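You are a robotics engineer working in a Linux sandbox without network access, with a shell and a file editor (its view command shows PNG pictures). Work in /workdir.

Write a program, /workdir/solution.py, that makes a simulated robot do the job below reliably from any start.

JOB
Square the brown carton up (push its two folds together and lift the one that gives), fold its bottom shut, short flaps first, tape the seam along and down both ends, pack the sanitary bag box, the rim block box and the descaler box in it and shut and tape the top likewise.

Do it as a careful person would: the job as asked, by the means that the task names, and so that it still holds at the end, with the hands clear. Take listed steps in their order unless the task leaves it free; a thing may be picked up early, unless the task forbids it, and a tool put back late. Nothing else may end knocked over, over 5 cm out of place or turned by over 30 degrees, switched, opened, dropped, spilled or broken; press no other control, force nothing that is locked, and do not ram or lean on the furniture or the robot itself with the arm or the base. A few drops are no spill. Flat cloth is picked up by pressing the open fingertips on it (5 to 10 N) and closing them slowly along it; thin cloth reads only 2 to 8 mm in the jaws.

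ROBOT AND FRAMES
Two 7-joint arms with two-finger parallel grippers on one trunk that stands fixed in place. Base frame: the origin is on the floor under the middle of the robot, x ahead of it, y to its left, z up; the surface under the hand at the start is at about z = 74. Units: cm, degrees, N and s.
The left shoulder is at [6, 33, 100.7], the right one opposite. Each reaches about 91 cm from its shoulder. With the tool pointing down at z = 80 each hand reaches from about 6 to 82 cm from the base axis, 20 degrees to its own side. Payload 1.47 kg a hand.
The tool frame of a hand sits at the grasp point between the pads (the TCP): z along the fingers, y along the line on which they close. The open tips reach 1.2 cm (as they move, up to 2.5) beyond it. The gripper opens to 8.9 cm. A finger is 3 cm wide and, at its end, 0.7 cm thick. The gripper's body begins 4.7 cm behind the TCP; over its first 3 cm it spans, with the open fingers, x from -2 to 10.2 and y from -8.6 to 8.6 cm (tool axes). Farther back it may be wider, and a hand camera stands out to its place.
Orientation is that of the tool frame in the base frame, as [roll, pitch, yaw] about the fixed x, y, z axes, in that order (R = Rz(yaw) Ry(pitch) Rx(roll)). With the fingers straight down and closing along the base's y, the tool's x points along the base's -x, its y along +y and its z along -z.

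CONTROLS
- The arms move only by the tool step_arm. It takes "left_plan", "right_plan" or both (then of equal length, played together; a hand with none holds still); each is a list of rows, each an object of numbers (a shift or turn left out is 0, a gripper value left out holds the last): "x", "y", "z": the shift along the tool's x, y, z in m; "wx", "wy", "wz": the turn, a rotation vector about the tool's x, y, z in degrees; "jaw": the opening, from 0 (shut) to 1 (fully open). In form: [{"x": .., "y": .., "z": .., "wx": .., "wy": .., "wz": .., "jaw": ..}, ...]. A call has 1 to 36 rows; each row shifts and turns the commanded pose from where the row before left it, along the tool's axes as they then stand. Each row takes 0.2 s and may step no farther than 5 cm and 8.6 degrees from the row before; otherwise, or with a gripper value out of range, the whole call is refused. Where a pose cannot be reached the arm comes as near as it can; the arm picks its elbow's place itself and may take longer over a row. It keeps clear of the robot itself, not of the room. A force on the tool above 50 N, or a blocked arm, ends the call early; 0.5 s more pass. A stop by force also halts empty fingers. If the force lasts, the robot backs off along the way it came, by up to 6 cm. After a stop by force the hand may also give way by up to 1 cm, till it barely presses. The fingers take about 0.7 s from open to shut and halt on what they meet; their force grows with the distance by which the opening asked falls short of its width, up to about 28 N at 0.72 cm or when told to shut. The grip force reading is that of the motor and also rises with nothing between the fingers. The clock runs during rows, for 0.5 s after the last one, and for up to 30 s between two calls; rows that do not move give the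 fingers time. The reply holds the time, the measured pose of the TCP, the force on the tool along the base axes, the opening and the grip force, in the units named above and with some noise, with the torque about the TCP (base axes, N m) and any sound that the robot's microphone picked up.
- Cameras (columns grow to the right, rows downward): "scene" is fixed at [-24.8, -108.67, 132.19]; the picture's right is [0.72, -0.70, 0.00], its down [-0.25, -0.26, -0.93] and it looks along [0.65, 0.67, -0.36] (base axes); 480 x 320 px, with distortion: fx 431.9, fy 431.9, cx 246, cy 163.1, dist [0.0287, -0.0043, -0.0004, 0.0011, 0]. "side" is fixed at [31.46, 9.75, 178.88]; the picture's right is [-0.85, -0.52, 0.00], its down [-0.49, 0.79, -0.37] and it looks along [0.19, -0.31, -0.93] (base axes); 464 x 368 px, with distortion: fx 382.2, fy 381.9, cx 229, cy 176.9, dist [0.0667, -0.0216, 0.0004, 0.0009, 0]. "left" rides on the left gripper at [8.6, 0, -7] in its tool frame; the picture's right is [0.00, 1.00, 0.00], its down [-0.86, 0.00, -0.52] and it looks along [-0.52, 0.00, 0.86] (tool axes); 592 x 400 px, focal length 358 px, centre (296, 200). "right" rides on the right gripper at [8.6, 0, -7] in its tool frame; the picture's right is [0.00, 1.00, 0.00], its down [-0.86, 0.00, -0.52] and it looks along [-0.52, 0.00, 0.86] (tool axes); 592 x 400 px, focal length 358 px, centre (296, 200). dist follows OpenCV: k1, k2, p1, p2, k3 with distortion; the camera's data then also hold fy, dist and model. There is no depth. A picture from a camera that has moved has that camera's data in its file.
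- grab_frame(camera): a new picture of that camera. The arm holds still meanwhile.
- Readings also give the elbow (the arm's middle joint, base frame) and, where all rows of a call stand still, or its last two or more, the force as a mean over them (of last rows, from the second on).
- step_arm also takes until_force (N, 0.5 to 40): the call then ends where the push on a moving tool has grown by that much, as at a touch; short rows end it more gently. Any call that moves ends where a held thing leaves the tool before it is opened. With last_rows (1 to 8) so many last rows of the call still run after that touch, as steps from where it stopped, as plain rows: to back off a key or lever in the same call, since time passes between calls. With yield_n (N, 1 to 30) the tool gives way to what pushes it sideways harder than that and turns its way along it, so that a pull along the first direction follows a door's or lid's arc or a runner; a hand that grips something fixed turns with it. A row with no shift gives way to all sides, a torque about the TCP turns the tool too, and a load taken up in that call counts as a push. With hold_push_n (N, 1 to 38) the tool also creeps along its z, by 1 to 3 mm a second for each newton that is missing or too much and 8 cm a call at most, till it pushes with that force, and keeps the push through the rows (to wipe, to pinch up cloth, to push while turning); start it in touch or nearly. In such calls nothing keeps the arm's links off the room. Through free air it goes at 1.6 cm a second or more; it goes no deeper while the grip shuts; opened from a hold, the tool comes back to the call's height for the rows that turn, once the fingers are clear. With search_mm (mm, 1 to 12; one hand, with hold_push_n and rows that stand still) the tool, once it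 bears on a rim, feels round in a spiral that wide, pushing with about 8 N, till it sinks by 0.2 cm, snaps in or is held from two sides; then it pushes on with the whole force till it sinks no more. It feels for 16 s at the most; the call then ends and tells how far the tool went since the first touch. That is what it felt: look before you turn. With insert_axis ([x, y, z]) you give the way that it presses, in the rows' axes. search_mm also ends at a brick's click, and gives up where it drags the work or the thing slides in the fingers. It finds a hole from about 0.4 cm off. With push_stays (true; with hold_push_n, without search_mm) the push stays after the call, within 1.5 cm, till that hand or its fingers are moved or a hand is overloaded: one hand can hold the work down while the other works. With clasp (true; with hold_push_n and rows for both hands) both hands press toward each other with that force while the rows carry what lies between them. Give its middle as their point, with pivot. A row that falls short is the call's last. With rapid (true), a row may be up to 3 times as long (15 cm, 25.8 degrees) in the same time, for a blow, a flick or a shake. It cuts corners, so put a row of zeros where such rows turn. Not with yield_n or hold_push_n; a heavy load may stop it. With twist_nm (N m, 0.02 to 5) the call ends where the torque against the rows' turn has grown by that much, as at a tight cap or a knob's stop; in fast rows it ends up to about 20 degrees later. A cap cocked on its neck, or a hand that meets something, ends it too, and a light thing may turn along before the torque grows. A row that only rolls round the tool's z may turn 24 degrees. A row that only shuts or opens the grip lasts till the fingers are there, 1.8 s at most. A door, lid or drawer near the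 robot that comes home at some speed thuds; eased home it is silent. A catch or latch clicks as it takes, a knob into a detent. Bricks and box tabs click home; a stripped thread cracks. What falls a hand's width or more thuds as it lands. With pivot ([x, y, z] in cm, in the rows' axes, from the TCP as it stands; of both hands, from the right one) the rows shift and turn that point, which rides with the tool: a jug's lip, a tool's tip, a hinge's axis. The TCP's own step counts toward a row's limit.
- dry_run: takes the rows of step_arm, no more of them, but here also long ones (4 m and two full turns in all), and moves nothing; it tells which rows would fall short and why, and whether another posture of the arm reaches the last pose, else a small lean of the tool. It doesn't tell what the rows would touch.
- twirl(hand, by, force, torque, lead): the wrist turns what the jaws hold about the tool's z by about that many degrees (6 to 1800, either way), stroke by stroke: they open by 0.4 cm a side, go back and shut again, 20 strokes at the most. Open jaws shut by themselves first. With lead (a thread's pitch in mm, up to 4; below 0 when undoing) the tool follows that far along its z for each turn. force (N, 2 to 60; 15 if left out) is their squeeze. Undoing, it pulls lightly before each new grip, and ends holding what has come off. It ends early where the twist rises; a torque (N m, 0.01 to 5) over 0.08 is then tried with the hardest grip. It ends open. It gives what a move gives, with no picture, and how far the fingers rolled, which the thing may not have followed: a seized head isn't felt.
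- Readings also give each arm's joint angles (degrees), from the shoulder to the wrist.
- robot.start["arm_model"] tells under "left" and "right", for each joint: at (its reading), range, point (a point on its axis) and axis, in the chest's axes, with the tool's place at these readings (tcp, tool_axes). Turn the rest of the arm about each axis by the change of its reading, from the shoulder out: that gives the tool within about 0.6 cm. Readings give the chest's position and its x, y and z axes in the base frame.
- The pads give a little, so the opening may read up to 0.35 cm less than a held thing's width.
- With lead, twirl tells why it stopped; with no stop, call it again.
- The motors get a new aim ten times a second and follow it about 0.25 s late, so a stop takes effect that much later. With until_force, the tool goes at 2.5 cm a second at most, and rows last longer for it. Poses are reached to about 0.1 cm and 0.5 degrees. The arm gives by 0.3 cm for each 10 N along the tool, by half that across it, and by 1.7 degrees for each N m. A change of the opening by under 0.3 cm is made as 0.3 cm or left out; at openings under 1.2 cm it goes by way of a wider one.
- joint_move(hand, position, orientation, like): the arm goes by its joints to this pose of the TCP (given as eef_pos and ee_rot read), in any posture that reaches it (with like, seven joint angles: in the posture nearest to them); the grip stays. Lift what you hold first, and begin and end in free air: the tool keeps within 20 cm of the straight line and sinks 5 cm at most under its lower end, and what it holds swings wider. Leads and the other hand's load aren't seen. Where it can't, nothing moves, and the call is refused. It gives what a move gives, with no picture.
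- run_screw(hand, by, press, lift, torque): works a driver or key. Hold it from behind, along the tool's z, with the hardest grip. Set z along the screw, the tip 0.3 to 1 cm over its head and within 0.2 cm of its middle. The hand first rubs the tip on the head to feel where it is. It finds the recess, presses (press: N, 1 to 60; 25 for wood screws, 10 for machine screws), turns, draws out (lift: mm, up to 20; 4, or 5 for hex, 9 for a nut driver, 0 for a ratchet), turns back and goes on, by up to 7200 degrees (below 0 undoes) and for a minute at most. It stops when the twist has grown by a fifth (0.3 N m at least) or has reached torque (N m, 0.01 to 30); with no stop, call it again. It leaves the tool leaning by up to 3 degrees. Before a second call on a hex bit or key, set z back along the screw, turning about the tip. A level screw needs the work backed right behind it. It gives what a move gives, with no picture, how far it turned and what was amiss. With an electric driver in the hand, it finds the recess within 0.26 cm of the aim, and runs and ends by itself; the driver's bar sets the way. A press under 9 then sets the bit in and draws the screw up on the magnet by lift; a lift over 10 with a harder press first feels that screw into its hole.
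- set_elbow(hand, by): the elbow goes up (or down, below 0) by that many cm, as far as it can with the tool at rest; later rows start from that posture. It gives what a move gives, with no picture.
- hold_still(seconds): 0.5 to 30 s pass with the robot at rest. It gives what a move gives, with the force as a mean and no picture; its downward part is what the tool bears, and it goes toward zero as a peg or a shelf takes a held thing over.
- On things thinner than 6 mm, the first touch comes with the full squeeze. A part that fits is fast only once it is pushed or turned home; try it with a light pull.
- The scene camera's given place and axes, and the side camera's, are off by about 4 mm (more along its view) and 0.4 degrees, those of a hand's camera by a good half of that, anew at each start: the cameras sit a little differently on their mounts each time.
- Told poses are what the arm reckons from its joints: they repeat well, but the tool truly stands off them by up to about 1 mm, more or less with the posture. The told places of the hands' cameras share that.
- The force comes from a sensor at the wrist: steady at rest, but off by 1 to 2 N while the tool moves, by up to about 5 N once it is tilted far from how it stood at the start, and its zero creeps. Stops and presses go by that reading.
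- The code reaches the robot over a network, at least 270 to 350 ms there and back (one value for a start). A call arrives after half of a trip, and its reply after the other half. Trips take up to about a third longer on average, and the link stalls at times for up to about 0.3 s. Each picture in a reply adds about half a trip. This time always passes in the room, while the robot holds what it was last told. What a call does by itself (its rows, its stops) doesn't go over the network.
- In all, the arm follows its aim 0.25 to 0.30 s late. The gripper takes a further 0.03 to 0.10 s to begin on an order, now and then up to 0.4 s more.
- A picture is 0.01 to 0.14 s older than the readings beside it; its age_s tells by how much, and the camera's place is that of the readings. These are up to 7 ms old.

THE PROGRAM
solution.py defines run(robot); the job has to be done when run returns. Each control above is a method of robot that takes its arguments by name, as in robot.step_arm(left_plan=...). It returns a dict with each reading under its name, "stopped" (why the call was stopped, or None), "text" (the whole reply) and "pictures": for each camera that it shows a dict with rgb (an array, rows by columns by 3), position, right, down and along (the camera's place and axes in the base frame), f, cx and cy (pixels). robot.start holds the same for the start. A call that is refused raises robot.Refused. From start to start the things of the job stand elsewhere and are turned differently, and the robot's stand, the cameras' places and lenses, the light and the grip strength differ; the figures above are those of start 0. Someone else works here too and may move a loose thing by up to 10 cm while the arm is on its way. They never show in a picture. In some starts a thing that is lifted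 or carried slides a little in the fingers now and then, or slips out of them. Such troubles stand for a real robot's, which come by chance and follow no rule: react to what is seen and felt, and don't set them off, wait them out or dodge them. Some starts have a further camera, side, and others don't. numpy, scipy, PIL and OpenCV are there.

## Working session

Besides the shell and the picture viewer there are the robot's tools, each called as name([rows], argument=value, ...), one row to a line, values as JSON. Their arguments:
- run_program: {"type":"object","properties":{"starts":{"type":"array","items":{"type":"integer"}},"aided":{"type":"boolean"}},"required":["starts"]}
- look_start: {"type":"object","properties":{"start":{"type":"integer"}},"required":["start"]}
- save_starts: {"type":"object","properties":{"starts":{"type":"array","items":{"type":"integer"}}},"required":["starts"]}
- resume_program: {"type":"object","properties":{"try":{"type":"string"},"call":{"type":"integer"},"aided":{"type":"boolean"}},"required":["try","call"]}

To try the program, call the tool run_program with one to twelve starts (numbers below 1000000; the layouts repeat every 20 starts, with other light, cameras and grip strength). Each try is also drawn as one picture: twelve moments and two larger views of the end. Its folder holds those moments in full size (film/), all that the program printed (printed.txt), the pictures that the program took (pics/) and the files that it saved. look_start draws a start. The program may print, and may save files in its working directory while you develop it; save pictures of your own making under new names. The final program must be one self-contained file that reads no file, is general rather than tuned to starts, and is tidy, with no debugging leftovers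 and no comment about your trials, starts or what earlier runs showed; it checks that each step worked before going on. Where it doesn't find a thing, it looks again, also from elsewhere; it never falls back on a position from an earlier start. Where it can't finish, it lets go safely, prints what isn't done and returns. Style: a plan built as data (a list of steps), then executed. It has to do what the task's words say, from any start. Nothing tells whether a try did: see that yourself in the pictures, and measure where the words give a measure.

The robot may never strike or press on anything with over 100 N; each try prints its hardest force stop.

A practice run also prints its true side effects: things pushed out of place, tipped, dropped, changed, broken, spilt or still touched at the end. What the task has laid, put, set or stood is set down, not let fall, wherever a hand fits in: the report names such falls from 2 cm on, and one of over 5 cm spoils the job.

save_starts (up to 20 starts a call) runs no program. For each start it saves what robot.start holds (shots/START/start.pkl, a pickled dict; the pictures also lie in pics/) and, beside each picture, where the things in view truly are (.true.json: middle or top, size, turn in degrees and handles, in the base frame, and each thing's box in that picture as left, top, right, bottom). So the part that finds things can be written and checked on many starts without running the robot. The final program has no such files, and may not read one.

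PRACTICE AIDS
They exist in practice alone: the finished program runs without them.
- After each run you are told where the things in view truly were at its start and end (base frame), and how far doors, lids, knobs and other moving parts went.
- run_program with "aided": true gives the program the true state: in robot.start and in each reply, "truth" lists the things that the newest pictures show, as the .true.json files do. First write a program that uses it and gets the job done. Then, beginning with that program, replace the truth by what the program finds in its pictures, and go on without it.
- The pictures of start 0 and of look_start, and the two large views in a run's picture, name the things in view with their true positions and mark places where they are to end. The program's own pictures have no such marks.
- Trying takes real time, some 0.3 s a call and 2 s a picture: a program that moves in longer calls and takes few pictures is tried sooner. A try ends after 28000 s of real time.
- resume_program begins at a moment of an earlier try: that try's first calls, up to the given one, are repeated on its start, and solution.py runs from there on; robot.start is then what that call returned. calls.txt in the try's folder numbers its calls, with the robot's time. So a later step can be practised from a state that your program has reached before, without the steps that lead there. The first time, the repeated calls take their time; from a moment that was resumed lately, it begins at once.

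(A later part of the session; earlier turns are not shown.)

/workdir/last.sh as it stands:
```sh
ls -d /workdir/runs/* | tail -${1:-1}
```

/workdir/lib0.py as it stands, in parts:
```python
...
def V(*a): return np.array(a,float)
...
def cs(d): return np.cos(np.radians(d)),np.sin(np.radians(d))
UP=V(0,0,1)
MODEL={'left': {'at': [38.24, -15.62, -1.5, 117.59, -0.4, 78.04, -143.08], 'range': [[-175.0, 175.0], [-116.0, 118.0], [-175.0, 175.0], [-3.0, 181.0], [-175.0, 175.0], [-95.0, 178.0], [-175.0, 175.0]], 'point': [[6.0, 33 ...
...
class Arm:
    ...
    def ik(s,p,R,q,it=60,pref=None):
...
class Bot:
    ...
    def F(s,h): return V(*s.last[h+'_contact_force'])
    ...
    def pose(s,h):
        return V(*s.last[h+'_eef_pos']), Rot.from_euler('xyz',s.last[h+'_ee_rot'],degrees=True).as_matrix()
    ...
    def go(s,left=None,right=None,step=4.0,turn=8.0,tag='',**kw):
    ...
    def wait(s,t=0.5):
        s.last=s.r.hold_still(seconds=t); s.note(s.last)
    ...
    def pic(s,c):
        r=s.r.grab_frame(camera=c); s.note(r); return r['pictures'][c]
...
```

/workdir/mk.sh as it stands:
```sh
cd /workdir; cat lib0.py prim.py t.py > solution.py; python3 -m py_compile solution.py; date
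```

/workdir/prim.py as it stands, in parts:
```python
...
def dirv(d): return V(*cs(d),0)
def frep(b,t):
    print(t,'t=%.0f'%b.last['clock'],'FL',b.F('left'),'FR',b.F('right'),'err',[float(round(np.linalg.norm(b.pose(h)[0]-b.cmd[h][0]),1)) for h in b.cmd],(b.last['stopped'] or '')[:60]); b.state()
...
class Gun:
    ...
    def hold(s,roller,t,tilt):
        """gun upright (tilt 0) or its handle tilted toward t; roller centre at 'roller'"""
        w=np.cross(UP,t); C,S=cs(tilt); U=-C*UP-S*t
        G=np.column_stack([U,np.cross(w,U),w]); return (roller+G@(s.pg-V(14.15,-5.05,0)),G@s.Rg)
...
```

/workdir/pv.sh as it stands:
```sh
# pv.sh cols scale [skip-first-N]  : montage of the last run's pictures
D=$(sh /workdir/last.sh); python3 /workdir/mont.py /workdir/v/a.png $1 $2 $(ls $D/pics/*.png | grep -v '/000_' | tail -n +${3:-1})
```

resume_program(try="023_start1", call=104, aided=true)

```text
start 1: the program crashed; ended at 294 s after 12 calls; force stops 0; side effects: stock carton back bottom is still touched; stock carton front bottom is still touched; stock gun is still touched; picture: runs/028_start1/film.png
truly, at the start (base frame, cm): brown carton middle [47.6, -11.6, 74.2], turned -108.0 degrees; sanitary bag box middle [58.8, 11.9, 75.4], turned 88.0 degrees; brown carton inside top [43.4, -10.2, 82.8], turned -108.0 degrees; rim block box middle [33.9, 16.1, 76.0], turned 83.0 degrees; descaler box middle [44.2, 9.6, 76.3], turned 77.0 degrees; brown carton left bottom flap middle [40.2, -5.4, 74.9], turned to 0.0 degrees (shut 90.0, open 0.0); brown carton back wall middle [42.4, -27.7, 75.2], turned to 178.0 degrees (shut 90.0, open 0.0); brown carton left wall middle [48.7, -8.2, 74.9], turned to 2.0 degrees (shut 90.0, open 0.0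); brown carton back bottom flap middle [33.4, -24.8, 75.2], turned to 0.0 degrees (shut 90.0, open 0.0); brown carton back top flap middle [51.3, -30.6, 75.2], turned to 0.0 degrees (shut 90.0, open 0.0); brown carton front bottom flap middle [38.7, -8.7, 74.2], turned to 0.0 degrees (shut 90.0, open 0.0); brown carton left top flap middle [57.3, -11.0, 74.9], turned to 0.0 degrees (shut 90.0, open 0.0); brown carton front top flap middle [56.6, -14.5, 74.2], turned to 0.0 degrees (shut 90.0, open 0.0); red tape gun middle [50.7, -53.5, 76.9], turned -4.0 degrees
truly, at the end (base frame, cm): brown carton middle [42.1, -12.3, 87.6], turned -157.0 degrees; sanitary bag box middle [58.8, 11.9, 75.4], turned 88.0 degrees; brown carton inside top [45.5, -20.3, 92.1], turned -157.0 degrees; rim block box middle [33.9, 16.1, 76.0], turned 83.0 degrees; descaler box middle [44.2, 9.6, 76.3], turned 77.0 degrees; brown carton right bottom flap middle [38.0, -23.6, 91.9], turned to 95.5 degrees (shut 90.0, open 0.0); red tape gun middle [62.8, -35.5, 105.1], turned 6.0 degrees; brown carton right wall middle [34.0, -25.2, 87.6], turned to 87.9 degrees (shut 90.0, open 0.0); brown carton back bottom flap middle [46.6, -24.6, 92.7], turned to 90.4 degrees (shut 90.0, open 0.0); brown carton front bottom flap middle [43.8, -16.3, 93.0], turned to 86.5 degrees (shut 90.0, open 0.0); brown carton back wall middle [48.3, -28.5, 87.6], turned to 92.1 degrees (shut 90.0, open 0.0); brown carton left bottom flap middle [52.4, -17.2, 92.0], turned to 94.7 degrees (shut 90.0, open 0.0); brown carton right top flap middle [34.0, -25.2, 78.7], turned to -0.1 degrees (shut 90.0, open 0.0); brown carton back top flap middle [48.2, -28.3, 78.3], turned to 3.1 degrees (shut 90.0, open 0.0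); brown carton front top flap middle [42.0, -12.2, 78.3], turned to -1.4 degrees (shut 90.0, open 0.0); brown carton left wall middle [56.4, -15.7, 87.6], turned to 87.9 degrees (shut 90.0, open 0.0)
truly, parts that move: brown carton left bottom flap turns from 90 (shut) to 0 (open) degrees: 0 at the start, 0 to 94.7 on the way, 94.7 at the end; brown carton back wall turns from 90 (shut) to 0 (open) degrees: 178 at the start, 92.1 to 178 on the way, 92.1 at the end; brown carton left wall turns from 90 (shut) to 0 (open) degrees: 2 at the start, 2 to 87.9 on the way, 87.9 at the end; brown carton back bottom flap turns from 90 (shut) to 0 (open) degrees: 0 at the start, 0 to 90.4 on the way, 90.4 at the end; brown carton back top flap turns from 90 (shut) to 0 (open) degrees: 0 at the start, 0 to 3.1 on the way, 3.1 at the end; brown carton front bottom flap turns from 90 (shut) to 0 (open) degrees: 0 at the start, 0 to 89.5 on the way, 86.5 at the end; brown carton left top flap turns from 90 (shut) to 0 (open) degrees: 0 at the start, -1.3 to 0 on the way, -1.2 at the end; brown carton front top flap turns from 90 (shut) to 0 (open) degrees: 0 at the start, -1.6 to 0.7 on the way, -1.4 at the end
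press t=265 FL [ 1.6 -0.4  3.3] FR [-4.2  0.5 13.4] err [0.0, 0.4] 
   #  [42.0, -12.0, 87.6] -157.0 90 wall [87.8, 87.8] b:94,95,87,90 t:-1,0,0,?
[ 46.5  -3.4   7.8 103.    0.5  80.2 164.4]
[ 98.6 -19.4 -45.6 159.  -11.3 -28.5  -7.8]
hold t=278 FL [-2.6  1.9 12. ] FR [-2.4 -2.7 12.2] err [0.5, 0.4] 
   #  [42.1, -12.3, 87.6] -157.0 90 wall [87.9, 87.9] b:94,95,86,90 t:-1,0,0,?
off t=280 FL [-1.9  0.5 12.1] FR [ 0.   0.  -0.4] err [0.5, 0.0] 
   #  [42.1, -12.3, 87.6] -157.0 90 wall [87.9, 87.9] b:94,95,86,90 t:-1,0,-1,?
gun t=291 FL [-1.9  0.4 11.5] FR [ 0.1 -0.3 -3.9] err [0.5, 0.1] 
   #  [42.1, -12.3, 87.6] -157.0 90 wall [87.9, 87.9] b:94,95,86,90 t:-1,0,-1,?
[  80.1   22.3 -117.1  121.5   36.3   56.7  -49.3]
Traceback (most recent call last):
  File "solution.py", line 209, in run
    b.go(right=G.hold(C-14*e+12*n+UP*22,e,0)); frep(b,'up'); print(b.q('right'))
    ~~~~^^^^^^^^^^^^^^^^^^^^^^^^^^^^^^^^^^^^^
  File "solution.py", line 90, in go
    if s.miss>2.5 and not s.last['stopped'] and 'hold_push_n' not in kw: raise RuntimeError(f'{h} fell short by {s.miss:.1f} q={s.q(h)} '+s.last['text'][:300])
                                                                         ^^^^^^^^^^^^^^^^^^^^^^^^^^^^^^^^^^^^^^^^^^^^^^^^^^^^^^^^^^^^^^^^^^^^^^^^^^^^^^^^^^^^^^
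RuntimeError: right fell short by 14.2 q=[-10.2  53.8 -42.   20.5  65.7 136.9  31.8] clock: 294.3
left_eef_pos: [37.66, -23.21, 95.13]
left_ee_rot: [179.7, -66.1, -67.2]
left_contact_force: [-2.0, 0.7, 11.7]
left_ft_torque: [-0.22, 0.02, -0.05]
left_gripper_width: 0.0
left_grasp_force: 19.4
left_joint angles: [94.7, 36.0, -51.4, 124.0, -35.3, -49.5, 44.9]
left_elbow: [8.4, 12.9, 122
```

View /workdir/runs/028_start1/film.png

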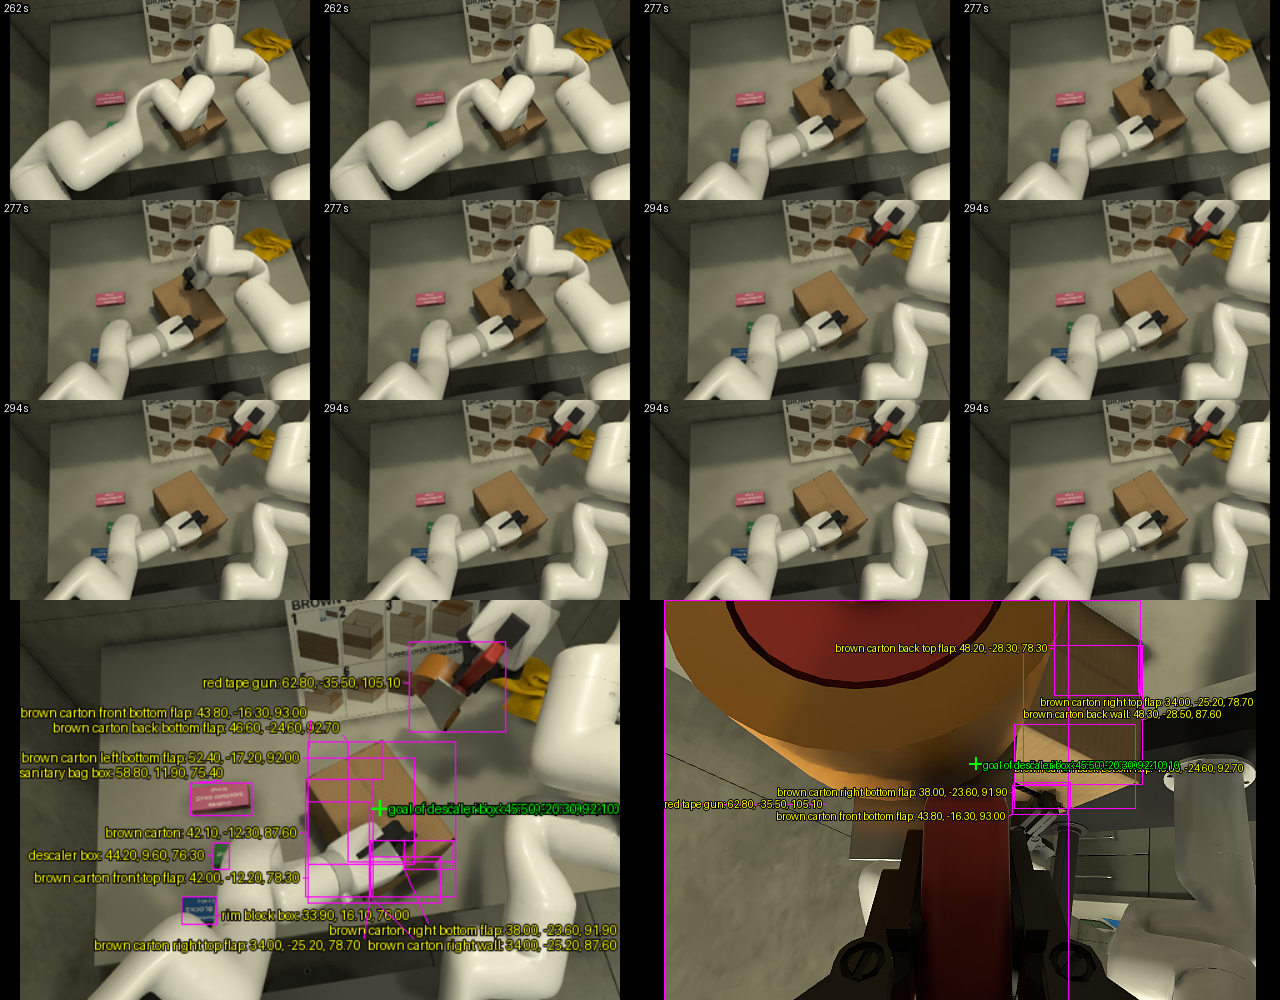

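```bash
cd /workdir; cat ikt.py; cat > k2.py <<'EOF'
exec(open('lib0.py').read()); exec(open('prim.py').read())
A=Arm(MODEL['right'])
C=V(45.2,-20.3,74); e=dirv(-157); n=np.cross(UP,e)
G=Gun(V(50.7,-53.5,76.9),-4)
q=V(80.1,22.3,-117.1,121.5,36.3,56.7,-49.3)
for s,a,z,t in [(-12,10,22,20),(-15,0,21,15),(-15,0,13.5,10),(-13.5,0,13.5,10),(-13.5,0,19,10),(0,0,20,20),(12,0,20,40),(13.5,0,19,60),(13.5,0,13.5,60),(13.5,0,13.5,35)]:
    p,R=G.hold(C+s*e+a*n+z*UP,e,t); q,err=A.ik(p,R,q); w=p-24.7*R[:,2]
    print(s,z,t,p,w,'%.1f'%np.linalg.norm(w-V(6,-33,100.7)),q.round(),'%.2f'%err)
EOF
python3 k2.py; tail -12 runs/028*/calls.txt
```

```text
from lib0 import *
A={h:Arm(m) for h,m in MODEL.items()}
def best(h,p,R,n=14):
    rng=np.random.default_rng(0); out=[]
    for k in range(n):
        s=V(rng.uniform(-30,100),rng.uniform(-30,50),rng.uniform(-60,60),rng.uniform(50,140),rng.uniform(-120,120),rng.uniform(-60,120),rng.uniform(-150,150))
        q,e=A[h].ik(p,R,s,it=80)
        if e<0.1: out.append((np.minimum(q-A[h].lo,A[h].hi-q).min(),q,A[h].fk(q)[2]))
    out.sort(key=lambda t:-t[0]); return out
if __name__=='__main__':
  for h,p,R in [('right',V(50,-20,95),frame((0,1,0),UP)),('right',V(30,-20,95),frame((0,1,0),(-1,0,1))),('right',V(58,-20,108),frame((0,1,0),UP)),('left',V(36,-5,83),frame((1,0,0),UP)),('left',V(36,-5,83),frame((1,0,-0.5),UP))]:
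    print(h,p)
    for m,q,P in best(h,p,R)[:3]: print('  ',int(m),q.round(),'elbow',P[3].round(),'wrist',P[5].round())
-12 22 20 [ 57.13 -26.64 115.11] [ 63.54 -49.14 123.05] 63.8 [ 11.  35. -49.  71.  83. 134.  41.] 0.01
-15 21 15 [ 57.53 -15.61 114.34] [ 64.59 -37.83 122.5 ] 62.7 [ 26.  31. -49.  78.  83. 123.  49.] 0.00
-15 13.5 10 [ 59.09 -14.95 106.92] [ 66.81 -36.89 115.24] 62.6 [ 25.  39. -47.  78.  83. 122.  47.] 0.01
-13.5 13.5 10 [ 57.71 -15.53 106.92] [ 65.43 -37.47 115.24] 61.3 [ 27.  36. -48.  82.  81. 121.  45.] 0.00
-13.5 19 10 [ 57.71 -15.53 112.42] [ 65.43 -37.47 120.74] 62.9 [ 25.  34. -48.  77.  83. 124.  52.] 0.00
0 20 20 [ 42.18 -22.13 113.11] [ 48.59 -44.62 121.05] 48.6 [ 45.  -8. -60. 116.  54. 107.  38.] 0.00
12 20 40 [ 25.31 -29.29 110.76] [ 29.38 -52.77 117.23] 34.8 [ 22. -52. -53. 144.  31. 101.  31.] 0.00
13.5 19 60 [ 19.2  -31.88 105.39] [ 21.53 -56.1  109.61] 29.2 [ 12. -65. -65. 154.  19. 104.  13.] 0.00
13.5 13.5 60 [ 19.2  -31.88  99.89] [ 21.53 -56.1  104.11] 28.0 [ 14. -62. -75. 157.  11. 100.   6.] 0.01
13.5 13.5 35 [ 25.31 -29.29 105.05] [ 29.92 -52.55 111.97] 32.9 [ 25. -50. -59. 149.  25.  97.  30.] 0.01
105 264.6 s step_arm
106 267.4 s step_arm
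107 274.0 s step_arm
108 276.7 s step_arm
109 278.5 s step_arm
110 280.0 s step_arm
111 283.0 s step_arm
112 284.6 s step_arm
113 286.6 s step_arm
114 288.1 s step_arm
115 290.8 s step_arm
116 294.3 s step_arm
```

```bash
cd /workdir; cat > t.py <<'EOF'
def run(robot):
    b=Bot(robot); b.quiet=True
    C=V(45.2,-20.3,74); e=dirv(-157); n=np.cross(UP,e); top=C+UP*18.9
    G=Gun(V(50.7,-53.5,76.9),-4); T=10
    b.go(right=G.hold(C-6*e+14*n+UP*24,e,20)); print(b.q('right'))
    b.go(right=[G.hold(C-15.5*e+UP*21,e,15),G.hold(C-15*e+UP*13.5,e,T)]); b.wait(); frep(b,'ready'); print(b.q('right'))
    b.pic('scene'); print(b.T['red tape gun'])
    F0=b.F('right')
    def rep(s): 
        d=b.F('right')-F0; print(s,'F e/n/z %.1f %.1f %.1f'%(d@e,d@n,d[2]),b.T['brown carton']['centre'],b.T['front bottom flap']['now'],b.last['stopped'] and b.last['stopped'][:20],[k for k in b.T if 'tape' in k and 'gun' not in k],[l for l in b.last['text'].split('\n') if 'ound' in l or 'hear' in l])
    b.go(right=G.hold(C-12*e+UP*13.5,e,T),until_force=2,step=0.5); rep('touch')
    s0=(b.cmd['right'][0]-G.hold(C+UP*13.5,e,T)[0])@e; print('s0',s0)
    if s0>-12.5: return
    b.go(right=G.hold(C+(s0+0.7)*e+UP*13.5,e,T)); b.wait(1); rep('press')
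    b.go(right=G.hold(C+(s0+0.7)*e+UP*16,e,T),step=0.7); rep('up')
    b.go(right=G.hold(C+(s0+0.7)*e+UP*18.7,e,T),step=0.7); rep('up'); b.pic('scene')
    K=C+(s0+1.2)*e+UP*18.9
    b.go(right=[G.hold(K+0.6*(-cs(a)[0]*e+cs(a)[1]*UP),e,T) for a in (0,30,60,90)]); rep('corner')
    for k in (3,7,11):
        b.go(right=G.hold(K+0.6*UP+k*e,e,T),step=0.7); rep('top')
    b.pic('left'); b.pic('scene'); b.pic('right')
EOF
sh mk.sh
```

```text
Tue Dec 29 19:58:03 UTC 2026
```

resume_program(try="028_start1", call=115, aided=true)

```text
start 1: the program ran to its end; ended at 300 s after 5 calls; force stops 0; side effects: stock carton back bottom is still touched; stock carton front bottom is still touched; picture: runs/029_start1/film.png
truly, at the start (base frame, cm): brown carton middle [47.6, -11.6, 74.2], turned -108.0 degrees; sanitary bag box middle [58.8, 11.9, 75.4], turned 88.0 degrees; brown carton inside top [43.4, -10.2, 82.8], turned -108.0 degrees; rim block box middle [33.9, 16.1, 76.0], turned 83.0 degrees; descaler box middle [44.2, 9.6, 76.3], turned 77.0 degrees; brown carton left bottom flap middle [40.2, -5.4, 74.9], turned to 0.0 degrees (shut 90.0, open 0.0); brown carton back wall middle [42.4, -27.7, 75.2], turned to 178.0 degrees (shut 90.0, open 0.0); brown carton left wall middle [48.7, -8.2, 74.9], turned to 2.0 degrees (shut 90.0, open 0.0); brown carton back bottom flap middle [33.4, -24.8, 75.2], turned to 0.0 degrees (shut 90.0, open 0.0); brown carton back top flap middle [51.3, -30.6, 75.2], turned to 0.0 degrees (shut 90.0, open 0.0); brown carton front bottom flap middle [38.7, -8.7, 74.2], turned to 0.0 degrees (shut 90.0, open 0.0); brown carton left top flap middle [57.3, -11.0, 74.9], turned to 0.0 degrees (shut 90.0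, open 0.0); brown carton front top flap middle [56.6, -14.5, 74.2], turned to 0.0 degrees (shut 90.0, open 0.0); red tape gun middle [50.7, -53.5, 76.9], turned -4.0 degrees
truly, at the end (base frame, cm): brown carton middle [40.5, -11.8, 87.6], turned -151.0 degrees; sanitary bag box middle [58.8, 11.9, 75.4], turned 88.0 degrees; brown carton inside top [44.8, -19.4, 92.1], turned -151.0 degrees; rim block box middle [33.9, 16.1, 76.0], turned 83.0 degrees; descaler box middle [44.2, 9.6, 76.3], turned 77.0 degrees; brown carton right bottom flap middle [37.7, -23.5, 91.9], turned to 95.7 degrees (shut 90.0, open 0.0); brown carton right wall middle [33.9, -25.5, 87.6], turned to 87.7 degrees (shut 90.0, open 0.0); brown carton back bottom flap middle [46.4, -23.5, 92.8], turned to 88.6 degrees (shut 90.0, open 0.0); brown carton front bottom flap middle [42.6, -15.6, 93.2], turned to 83.9 degrees (shut 90.0, open 0.0); brown carton back wall middle [48.5, -27.2, 87.6], turned to 92.3 degrees (shut 90.0, open 0.0); brown carton left bottom flap middle [51.3, -15.5, 92.0], turned to 94.5 degrees (shut 90.0, open 0.0); brown carton right top flap middle [33.9, -25.5, 78.7], turned to -0.1 degrees (shut 90.0, open 0.0); brown carton left wall middle [55.1, -13.6, 87.6], turned to 87.7 degrees (shut 90.0, open 0.0); brown carton front top flap middle [40.5, -11.8, 78.3], turned to -0.3 degrees (shut 90.0, open 0.0); brown carton left top flap middle [55.0, -13.6, 78.7], turned to 1.3 degrees (shut 90.0, open 0.0); red tape gun middle [54.0, -32.5, 76.7], turned 37.0 degrees
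truly, parts that move: brown carton left bottom flap turns from 90 (shut) to 0 (open) degrees: 0 at the start, 0 to 94.7 on the way, 94.5 at the end; brown carton back wall turns from 90 (shut) to 0 (open) degrees: 178 at the start, 92.1 to 178 on the way, 92.3 at the end; brown carton left wall turns from 90 (shut) to 0 (open) degrees: 2 at the start, 2 to 87.9 on the way, 87.7 at the end; brown carton back bottom flap turns from 90 (shut) to 0 (open) degrees: 0 at the start, 0 to 90.4 on the way, 88.6 at the end; brown carton back top flap turns from 90 (shut) to 0 (open) degrees: 0 at the start, 0 to 0 on the way, 0 at the end; brown carton front bottom flap turns from 90 (shut) to 0 (open) degrees: 0 at the start, 0 to 89.5 on the way, 83.9 at the end; brown carton left top flap turns from 90 (shut) to 0 (open) degrees: 0 at the start, -1.3 to 1.3 on the way, 1.3 at the end; brown carton front top flap turns from 90 (shut) to 0 (open) degrees: 0 at the start, -1.6 to 0.7 on the way, -0.3 at the end
[ 20.2  27.  -65.5  75.4  43.6 118.6  -9.5]
ready t=298 FL [-0.4  0.8  4.5] FR [1.  0.3 0.1] err [0.3, 0.1] 
   #  [40.5, -11.8, 87.6] -151.0 90 wall [87.7, 87.7] b:94,95,83,88 t:1,0,0,?
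[ 25.   38.3 -46.6  78.4  82.8 121.1  46.4]
{'name': 'red tape gun', 'centre': [54.1, -32.6, 76.7], 'size': [30.7, 12.5, 5.8], 'yaw': 37.0, 'tilt': 176, 'foot_top_z': [72.7, 80.8], 'handles': [[45.6, -36.8, 76.1]]}
touch F e/n/z 0.2 -0.1 0.3 [40.5, -11.8, 87.6] 83.9 None [] []
s0 -12.000000000000002
```

View /workdir/runs/029_start1/film.png

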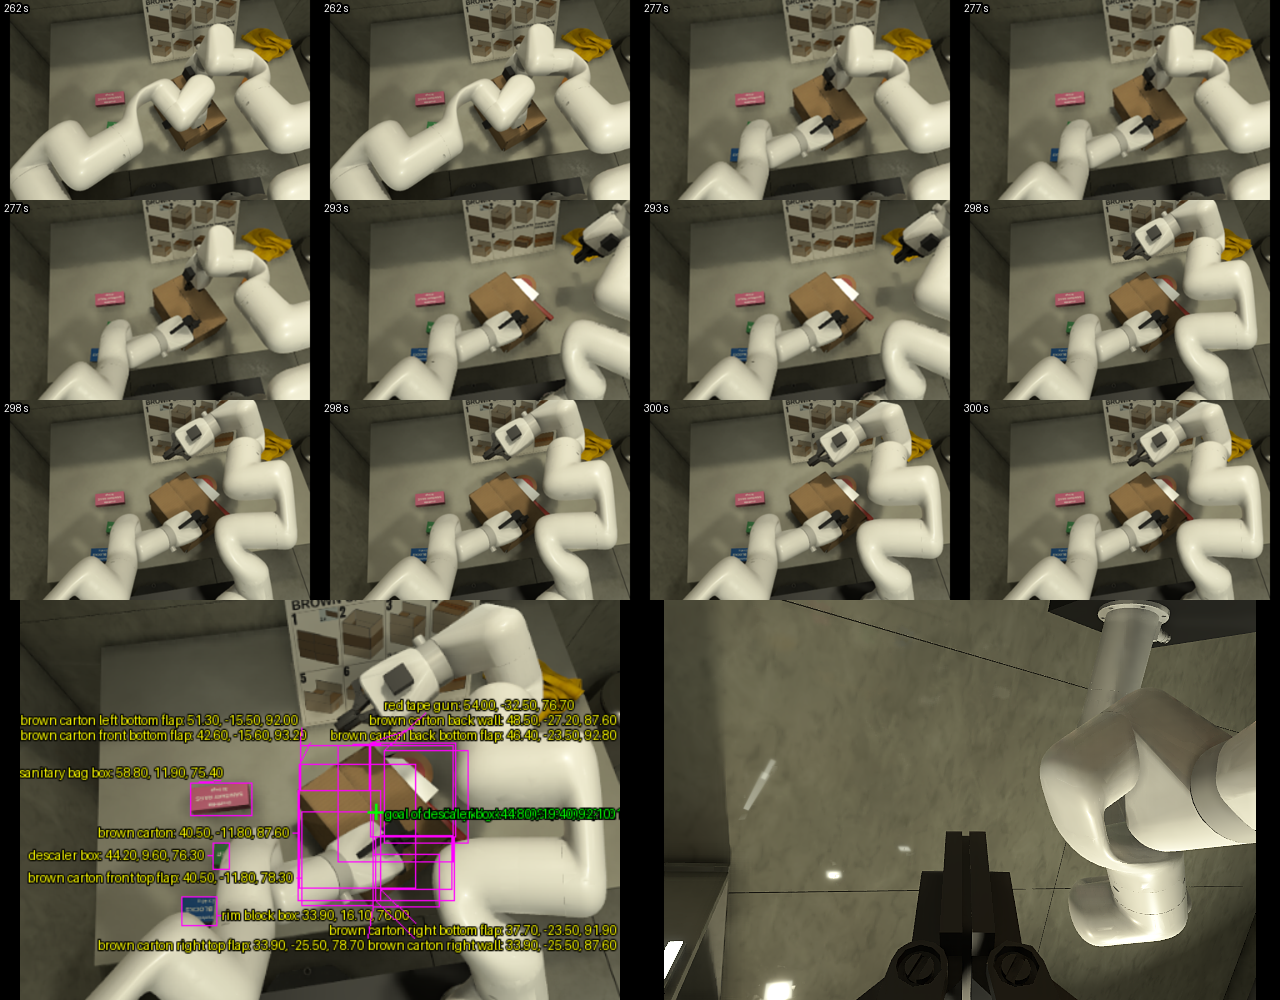

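```bash
cd /workdir; ls runs/029*/ runs/029*/film runs/029*/pics; tail -8 runs/029*/calls.txt
```

```text
runs/029_start1/:
calls.txt
film
film.png
pics
printed.txt
solution.py

runs/029_start1/film:
00_262s.png
01_262s.png
02_277s.png
03_277s.png
04_277s.png
05_293s.png
06_293s.png
07_298s.png
08_298s.png
09_298s.png
10_300s.png
11_300s.png

runs/029_start1/pics:
161_scene.json
161_scene.png
113 286.6 s step_arm
114 288.1 s step_arm
115 290.8 s step_arm
116 293.4 s step_arm
117 296.3 s step_arm
118 297.6 s hold_still
119 297.9 s grab_frame
120 300.3 s step_arm
```

```bash
cd /workdir; for r in 005 006 007 008 009 010 011; do echo $r $(ls runs/${r}_*/pics/*.png | grep -v /000_ | xargs -n1 basename | tr '\n' ' '); done; cat mont.py
```

```text
005 007_left.png 008_right.png 009_scene.png 019_left.png 020_right.png 021_scene.png
006 029_left.png 030_right.png 031_scene.png
007 024_scene.png 025_side.png 030_left.png 032_right.png 033_scene.png
008 032_scene.png 033_side.png 064_left.png 065_right.png 066_scene.png
009 001_side.png 007_right.png 011_right.png 015_right.png 016_scene.png 018_left.png
010 015_scene.png 021_left.png 024_left.png 033_left.png 038_left.png 039_scene.png
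011 015_scene.png 029_left.png 042_left.png 055_left.png
import sys, cv2, numpy as np
def mont(files,out,cols=2,scale=1.0,label=True):
    ims=[cv2.imread(f) if isinstance(f,str) else f for f in files]
    ims=[cv2.resize(i,None,fx=scale,fy=scale,interpolation=cv2.INTER_CUBIC if scale>1 else cv2.INTER_AREA) for i in ims]
    h=max(i.shape[0] for i in ims); w=max(i.shape[1] for i in ims)
    rows=(len(ims)+cols-1)//cols
    M=np.zeros((rows*h,cols*w,3),np.uint8)
    for k,i in enumerate(ims):
        r,c=divmod(k,cols); M[r*h:r*h+i.shape[0],c*w:c*w+i.shape[1]]=i
        if label and isinstance(files[k],str): cv2.putText(M,files[k][-26:],(c*w+3,r*h+12),cv2.FONT_HERSHEY_SIMPLEX,0.4,(0,255,255),1)
    cv2.imwrite(out,M)
if __name__=='__main__':
    mont(sys.argv[4:],sys.argv[1],int(sys.argv[2]),float(sys.argv[3]))
```

```bash
cd /workdir; python3 mont.py v/a.png 2 1.0 runs/009*/pics/007_right.png runs/009*/pics/011_right.png runs/009*/pics/015_right.png runs/010*/pics/021_left.png runs/011*/pics/029_left.png runs/011*/pics/055_left.png
```

```text
(no output)
```

View /workdir/v/a.png

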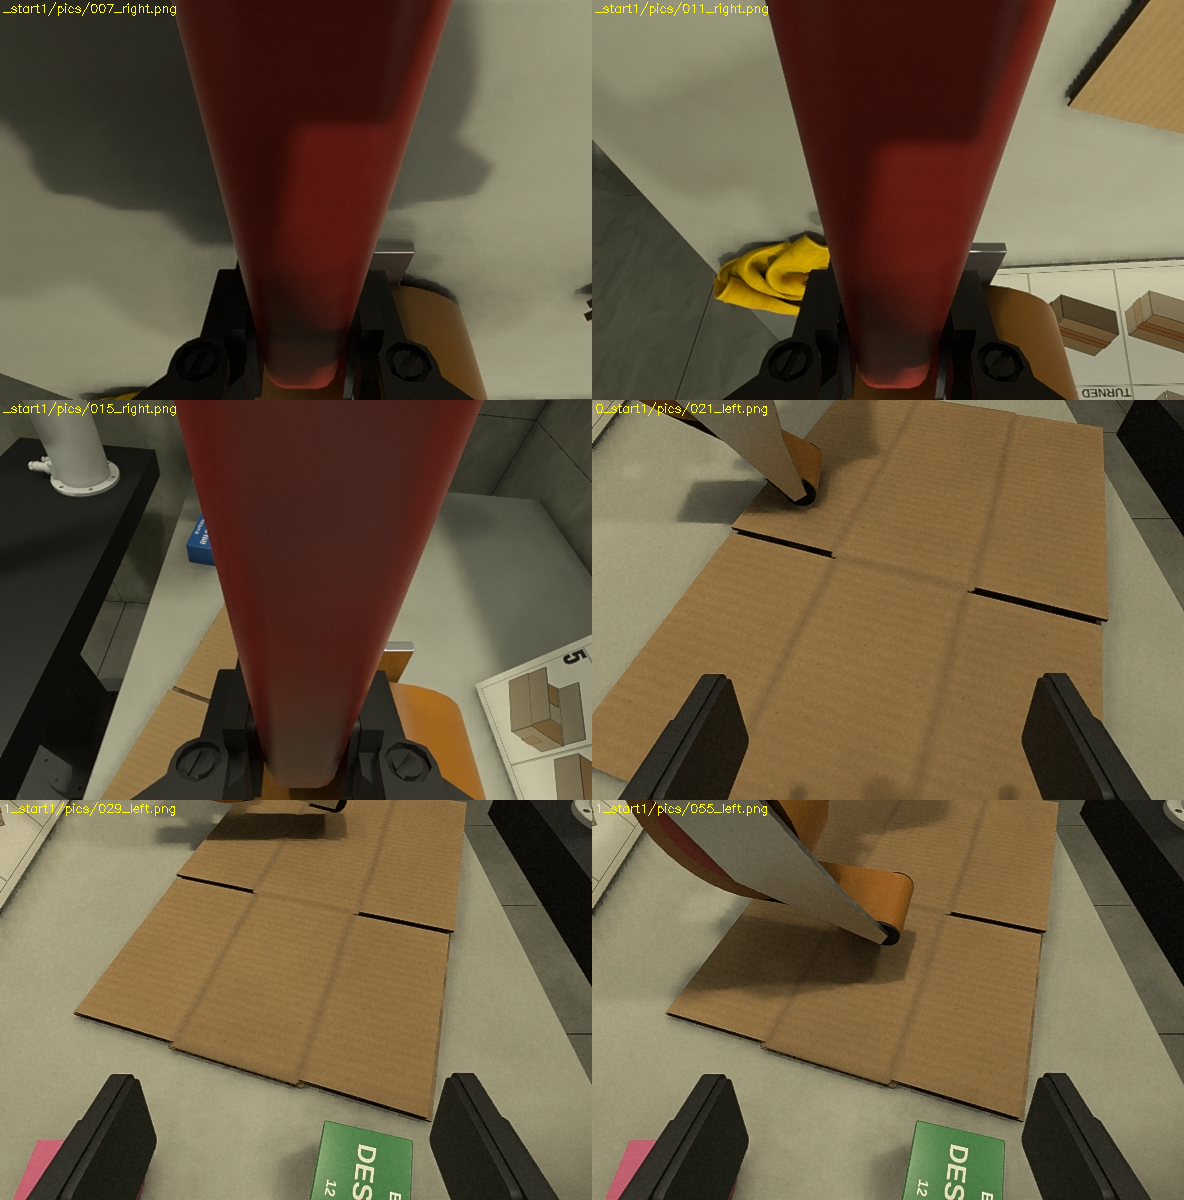

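```bash
cd /workdir; for r in 002 003 004; do echo $r $(ls runs/${r}_*/pics/*.png | grep -v /000_ | xargs -n1 basename | tr '\n' ' '); done; ls v; python3 mont.py v/a.png 3 0.7 $(ls runs/00[23]*/pics/*right.png | grep -v /000_ | head -9)
```

```text
002 002_right.png 005_right.png 007_right.png 010_right.png 011_scene.png
003 004_right.png 006_right.png 008_right.png 012_right.png 015_right.png 017_right.png
004
a.png
b.png
c.pngbasename: missing operand
Try 'basename --help' for more information.
```

View /workdir/v/a.png

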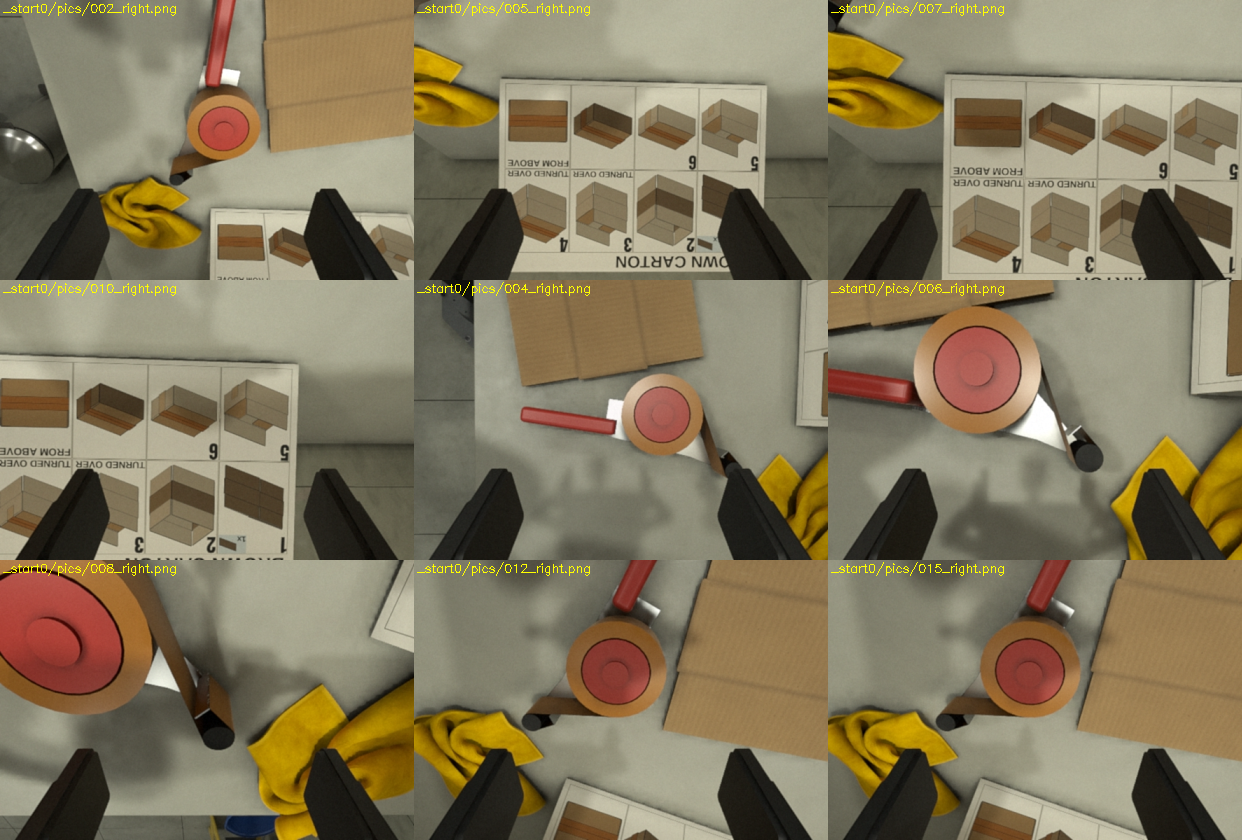

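```bash
cd /workdir; cat > k2.py <<'EOF'
exec(open('lib0.py').read()); exec(open('prim.py').read())
C=V(45.2,-20.3,74); e=dirv(-157); n=np.cross(UP,e)
G=Gun(V(50.7,-53.5,76.9),-4)
p0,R0=G.p+25*UP+V(5,0,0),G.R
p1,R1=G.hold(C-6*e+14*n+UP*24,e,20)
rv=Rot.from_matrix(R0.T@R1).as_rotvec(); print(np.degrees(np.linalg.norm(rv)))
A=Arm(MODEL['right']); q=V(80.1,22.3,-117.1,121.5,36.3,56.7,-49.3)
for k in np.linspace(0,1,11):
    p=p0+(p1-p0)*k; R=R0@Rot.from_rotvec(rv*k).as_matrix(); Gm=R@G.Rg.T
    q,_=A.ik(p,R,q)
    print('%.1f'%k,p,'roller',p+Gm@(V(14.15,-5.05,0)-G.pg),'roll',p+Gm@(V(3.65,.8,0)-G.pg),q.round())
EOF
python3 k2.py; python3 - <<'EOF'
import json
for t in json.load(open('/workdir/shots/1/pics/000_scene.true.json')) if False else []: print(t)
EOF
ls shots/1 shots/1/pics
```

```text
97.71948271795996
0.0 [ 50.59 -54.95 102.4 ] roller [ 69.46 -59.52 101.9 ] roll [ 59.4  -52.96 101.9 ] [  80.   22. -118.  122.   37.   56.  -50.]
0.1 [ 50.85 -52.72 103.87] roller [ 69.22 -58.18 100.7 ] roll [ 59.66 -51.14 102.58] [  76.   19. -112.  114.   31.   67.  -38.]
0.2 [ 51.1  -50.49 105.34] roller [ 68.63 -56.49  99.49] roll [ 59.81 -49.24 103.23] [  68.   11. -101.  105.   24.   77.  -26.]
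0.3 [ 51.36 -48.26 106.81] roller [ 67.73 -54.45  98.36] roll [ 59.85 -47.23 103.86] [ 44.  13. -78.  96.  27.  90. -20.]
0.4 [ 51.62 -46.04 108.28] roller [ 66.54 -52.03  97.37] roll [ 59.79 -45.1  104.51] [ 31.  21. -72.  86.  35. 104. -17.]
0.5 [ 51.88 -43.81 109.75] roller [ 65.11 -49.25  96.61] roll [ 59.63 -42.87 105.19] [ 22.  26. -67.  77.  42. 116. -11.]
0.6 [ 52.14 -41.58 111.22] roller [ 63.48 -46.13  96.12] roll [ 59.4  -40.52 105.93] [ 15.  30. -63.  70.  50. 126.  -3.]
0.7 [ 52.4  -39.35 112.69] roller [ 61.72 -42.69  95.98] roll [ 59.09 -38.06 106.75] [  9.  33. -59.  65.  58. 134.   7.]
0.8 [ 52.65 -37.12 114.17] roller [ 59.88 -38.96  96.22] roll [ 58.74 -35.49 107.67] [  6.  35. -56.  64.  66. 139.  17.]
0.9 [ 52.91 -34.9  115.64] roller [ 58.01 -35.    96.89] roll [ 58.35 -32.84 108.71] [  5.  35. -54.  66.  73. 142.  28.]
1.0 [ 53.17 -32.67 117.11] roller [ 56.19 -30.84  98.  ] roll [ 57.95 -30.1  109.87] [  6.  33. -52.  71.  80. 142.  38.]
shots/1:
pics
start.pkl

shots/1/pics:
000_left.json
000_left.png
000_left.true.json
000_right.json
000_right.png
000_right.true.json
000_scene.json
000_scene.png
000_scene.true.json
000_side.json
000_side.png
000_side.true.json
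```

```bash
cd /workdir; cat > t.py <<'EOF'
def run(robot):
    b=Bot(robot); b.quiet=True
    C=V(45.2,-20.3,74); e=dirv(-157); n=np.cross(UP,e); top=C+UP*18.9
    G=Gun(V(50.7,-53.5,76.9),-4); T=10
    b.pic('right')
    def g(tag):
        p,R=b.pose('right'); t=b.T['red tape gun']; print(tag,'gun in tool',R.T@(V(*t['centre'])-p),R.T@(V(*t['handles'][0])-p),b.last['right_gripper_width'],b.last['right_grasp_force'],b.last['stopped'])
    b.wait(); g('0'); print('nominal',-G.Rg.T@G.pg)
    p0,R0=b.cmd['right']; p1,R1=G.hold(C-6*e+14*n+UP*24,e,20); rv=Rot.from_matrix(R0.T@R1).as_rotvec()
    for k in (.2,.4,.6,.8,1):
        b.go(right=(p0+(p1-p0)*k,R0@Rot.from_rotvec(rv*k).as_matrix()),turn=5); g(k)
    b.go(right=[G.hold(C-15.5*e+UP*21,e,15),G.hold(C-15*e+UP*13.5,e,T)],turn=5,step=2.5); b.wait(); frep(b,'ready'); g('ready')
    F0=b.F('right'); b.pic('scene')
    def rep(s): 
        d=b.F('right')-F0; print(s,'F e/n/z %.1f %.1f %.1f'%(d@e,d@n,d[2]),b.T['brown carton']['centre'],b.T['front bottom flap']['now'],b.last['stopped'] and b.last['stopped'][:20],[k for k in b.T if 'tape' in k and 'gun' not in k],[l for l in b.last['text'].split('\n') if 'ound' in l or 'hear' in l]); g('   ')
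    b.go(right=G.hold(C-12*e+UP*13.5,e,T),until_force=2,step=0.5); rep('touch')
    s0=(b.cmd['right'][0]-G.hold(C+UP*13.5,e,T)[0])@e; print('s0',s0)
    if s0>-12.5: return
    b.go(right=G.hold(C+(s0+0.7)*e+UP*13.5,e,T)); b.wait(1); rep('press')
    b.go(right=G.hold(C+(s0+0.7)*e+UP*16,e,T),step=0.7); rep('up')
    b.go(right=G.hold(C+(s0+0.7)*e+UP*18.7,e,T),step=0.7); rep('up'); b.pic('scene')
    K=C+(s0+1.2)*e+UP*18.9
    b.go(right=[G.hold(K+0.6*(-cs(a)[0]*e+cs(a)[1]*UP),e,T) for a in (0,30,60,90)]); rep('corner')
    for k in (3,7,11):
        b.go(right=G.hold(K+0.6*UP+k*e,e,T),step=0.7); rep('top')
    b.pic('left'); b.pic('scene'); b.pic('right')
EOF
sh mk.sh
```

```text
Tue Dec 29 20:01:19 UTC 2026
```

resume_program(try="028_start1", call=115, aided=true)

```text
start 1: the program ran to its end; ended at 324 s after 23 calls; force stops 0; side effects: stock carton back bottom is still touched; stock carton front bottom is still touched; stock gun is still touched; picture: runs/030_start1/film.png
truly, at the start (base frame, cm): brown carton middle [47.6, -11.6, 74.2], turned -108.0 degrees; sanitary bag box middle [58.8, 11.9, 75.4], turned 88.0 degrees; brown carton inside top [43.4, -10.2, 82.8], turned -108.0 degrees; rim block box middle [33.9, 16.1, 76.0], turned 83.0 degrees; descaler box middle [44.2, 9.6, 76.3], turned 77.0 degrees; brown carton left bottom flap middle [40.2, -5.4, 74.9], turned to 0.0 degrees (shut 90.0, open 0.0); brown carton back wall middle [42.4, -27.7, 75.2], turned to 178.0 degrees (shut 90.0, open 0.0); brown carton left wall middle [48.7, -8.2, 74.9], turned to 2.0 degrees (shut 90.0, open 0.0); brown carton back bottom flap middle [33.4, -24.8, 75.2], turned to 0.0 degrees (shut 90.0, open 0.0); brown carton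 back top flap middle [51.3, -30.6, 75.2], turned to 0.0 degrees (shut 90.0, open 0.0); brown carton front bottom flap middle [38.7, -8.7, 74.2], turned to 0.0 degrees (shut 90.0, open 0.0); brown carton left top flap middle [57.3, -11.0, 74.9], turned to 0.0 degrees (shut 90.0, open 0.0); brown carton front top flap middle [56.6, -14.5, 74.2], turned to 0.0 degrees (shut 90.0, open 0.0); red tape gun middle [50.7, -53.5, 76.9], turned -4.0 degrees
truly, at the end (base frame, cm): brown carton middle [41.5, -12.4, 87.6], turned -156.0 degrees; sanitary bag box middle [58.8, 11.9, 75.4], turned 88.0 degrees; brown carton inside top [45.0, -20.4, 92.1], turned -156.0 degrees; rim block box middle [33.9, 16.1, 76.0], turned 83.0 degrees; descaler box middle [44.2, 9.6, 76.3], turned 77.0 degrees; brown carton right bottom flap middle [37.7, -23.6, 91.9], turned to 95.5 degrees (shut 90.0, open 0.0); red tape gun middle [48.1, -17.0, 108.3], turned 91.0 degrees; brown carton right wall middle [33.7, -25.3, 87.6], turned to 89.2 degrees (shut 90.0, open 0.0); brown carton front bottom flap middle [43.2, -16.4, 93.1], turned to 85.4 degrees (shut 90.0, open 0.0); brown carton back bottom flap middle [46.6, -24.5, 92.7], turned to 89.6 degrees (shut 90.0, open 0.0); brown carton back wall middle [48.3, -28.4, 87.6], turned to 90.8 degrees (shut 90.0, open 0.0); brown carton left bottom flap middle [52.1, -17.2, 92.0], turned to 94.7 degrees (shut 90.0, open 0.0); brown carton right top flap middle [33.7, -25.3, 78.7], turned to -0.1 degrees (shut 90.0, open 0.0); brown carton front top flap middle [41.5, -12.4, 78.3], turned to -1.1 degrees (shut 90.0, open 0.0); brown carton left wall middle [56.1, -15.6, 87.6], turned to 89.2 degrees (shut 90.0, open 0.0); brown carton left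 top flap middle [56.2, -15.5, 78.7], turned to -1.2 degrees (shut 90.0, open 0.0)
truly, parts that move: brown carton left bottom flap turns from 90 (shut) to 0 (open) degrees: 0 at the start, 0 to 94.7 on the way, 94.7 at the end; brown carton back wall turns from 90 (shut) to 0 (open) degrees: 178 at the start, 90.8 to 178 on the way, 90.8 at the end; brown carton left wall turns from 90 (shut) to 0 (open) degrees: 2 at the start, 2 to 89.2 on the way, 89.2 at the end; brown carton back bottom flap turns from 90 (shut) to 0 (open) degrees: 0 at the start, 0 to 90.4 on the way, 89.6 at the end; brown carton back top flap turns from 90 (shut) to 0 (open) degrees: 0 at the start, 0 to 3.2 on the way, 2.8 at the end; brown carton front bottom flap turns from 90 (shut) to 0 (open) degrees: 0 at the start, 0 to 86.5 on the way, 85.4 at the end; brown carton left top flap turns from 90 (shut) to 0 (open) degrees: 0 at the start, -1.2 to 0 on the way, -1.2 at the end; brown carton front top flap turns from 90 (shut) to 0 (open) degrees: 0 at the start, -1.5 to 0 on the way, -1.1 at the end
0 gun in tool [ 4.33 -1.86  3.9 ] [-2.34 -0.18 -2.67] 2.2 25.7 None
nominal [ 4.53 -1.8   2.18]
0.2 gun in tool [ 4.25 -1.91  3.81] [-2.4  -0.13 -2.73] 2.2 25.5 None
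0.4 gun in tool [ 4.21 -1.87  3.89] [-2.41 -0.1  -2.73] 2.2 25.8 None
0.6 gun in tool [ 4.17 -1.8   3.89] [-2.46 -0.13 -2.7 ] 2.2 25.4 None
0.8 gun in tool [ 4.13 -1.81  3.9 ] [-2.48 -0.11 -2.67] 2.2 26.3 None
1 gun in tool [ 4.11 -1.79  3.87] [-2.48 -0.05 -2.71] 2.2 26.3 None
ready t=305 FL [-1.9  0.5 11.6] FR [ 1.   0.5 -4.1] err [0.0, 0.2] 
   #  [42.1, -12.3, 87.6] -157.0 90 wall [87.9, 87.9] b:94,95,86,90 t:-1,0,-1,3
ready gun in tool [ 4.15 -1.77  3.85] [-2.52 -0.12 -2.74] 2.2 25.5 None
touch F e/n/z 0.4 -0.3 0.2 [42.1, -12.3, 87.6] 85.1 stopped in row 5 (ri [] []
    gun in tool [ 4.15 -1.74  3.87] [-2.56  0.03 -2.75] 2.2 26.6 stopped in row 5 (right hand): the force on the tool changed by as much as was asked; the commanded pose now lies on the row's line, as far along as the tool got
s0 -13.7698605527617
press F e/n/z -2.2 -0.5 0.3 [41.7, -12.4, 87.6] 84.7 None [] []
    gun in tool [ 4.14 -1.78  3.87] [-2.5  -0.   -2.72] 2.2 25.7 None
up F e/n/z -1.4 -0.0 -0.3 [41.6, -12.5, 87.6] 84.6 None [] []
    gun in tool [ 4.09 -1.79  3.93] [-2.53  0.06 -2.73] 2.2 26.1 None
up F e/n/z 0.1 -0.2 0.0 [41.5, -12.4, 87.6] 84.6 None [] []
    gun in tool [ 4.15 -1.74  3.89] [-2.55  0.05 -2.64] 2.2 26.0 None
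corner F e/n/z 0.3 -0.1 0.1 [41.5, -12.4, 87.6] 84.6 None [] []
    gun in tool [ 4.06 -1.77  3.91] [-2.53  0.05 -2.69] 2.2 25.8 None
top F e/n/z -0.4 -0.6 5.2 [41.5, -12.4, 87.6] 85.1 None [] []
    gun in tool [ 4.06 -1.82  3.91] [-2.5   0.04 -2.74] 2.2 25.8 None
top F e/n/z -0.6 -0.7 7.6 [41.5, -12.4, 87.6] 85.4 None [] []
    gun in tool [ 4.13 -1.77  3.93] [-2.45  0.07 -2.71] 2.2 25.7 None
top F e/n/z -1.0 -0.5 7.4 [41.5, -12.4, 87.6] 85.4 None [] []
    gun in tool [ 4.11 -1.75  3.99] [-2.44  0.02 -2.68] 2.2 26.3 None
```

```bash
cd /workdir; sh pv.sh 2 1.2 2
```

```text
(no output)
```

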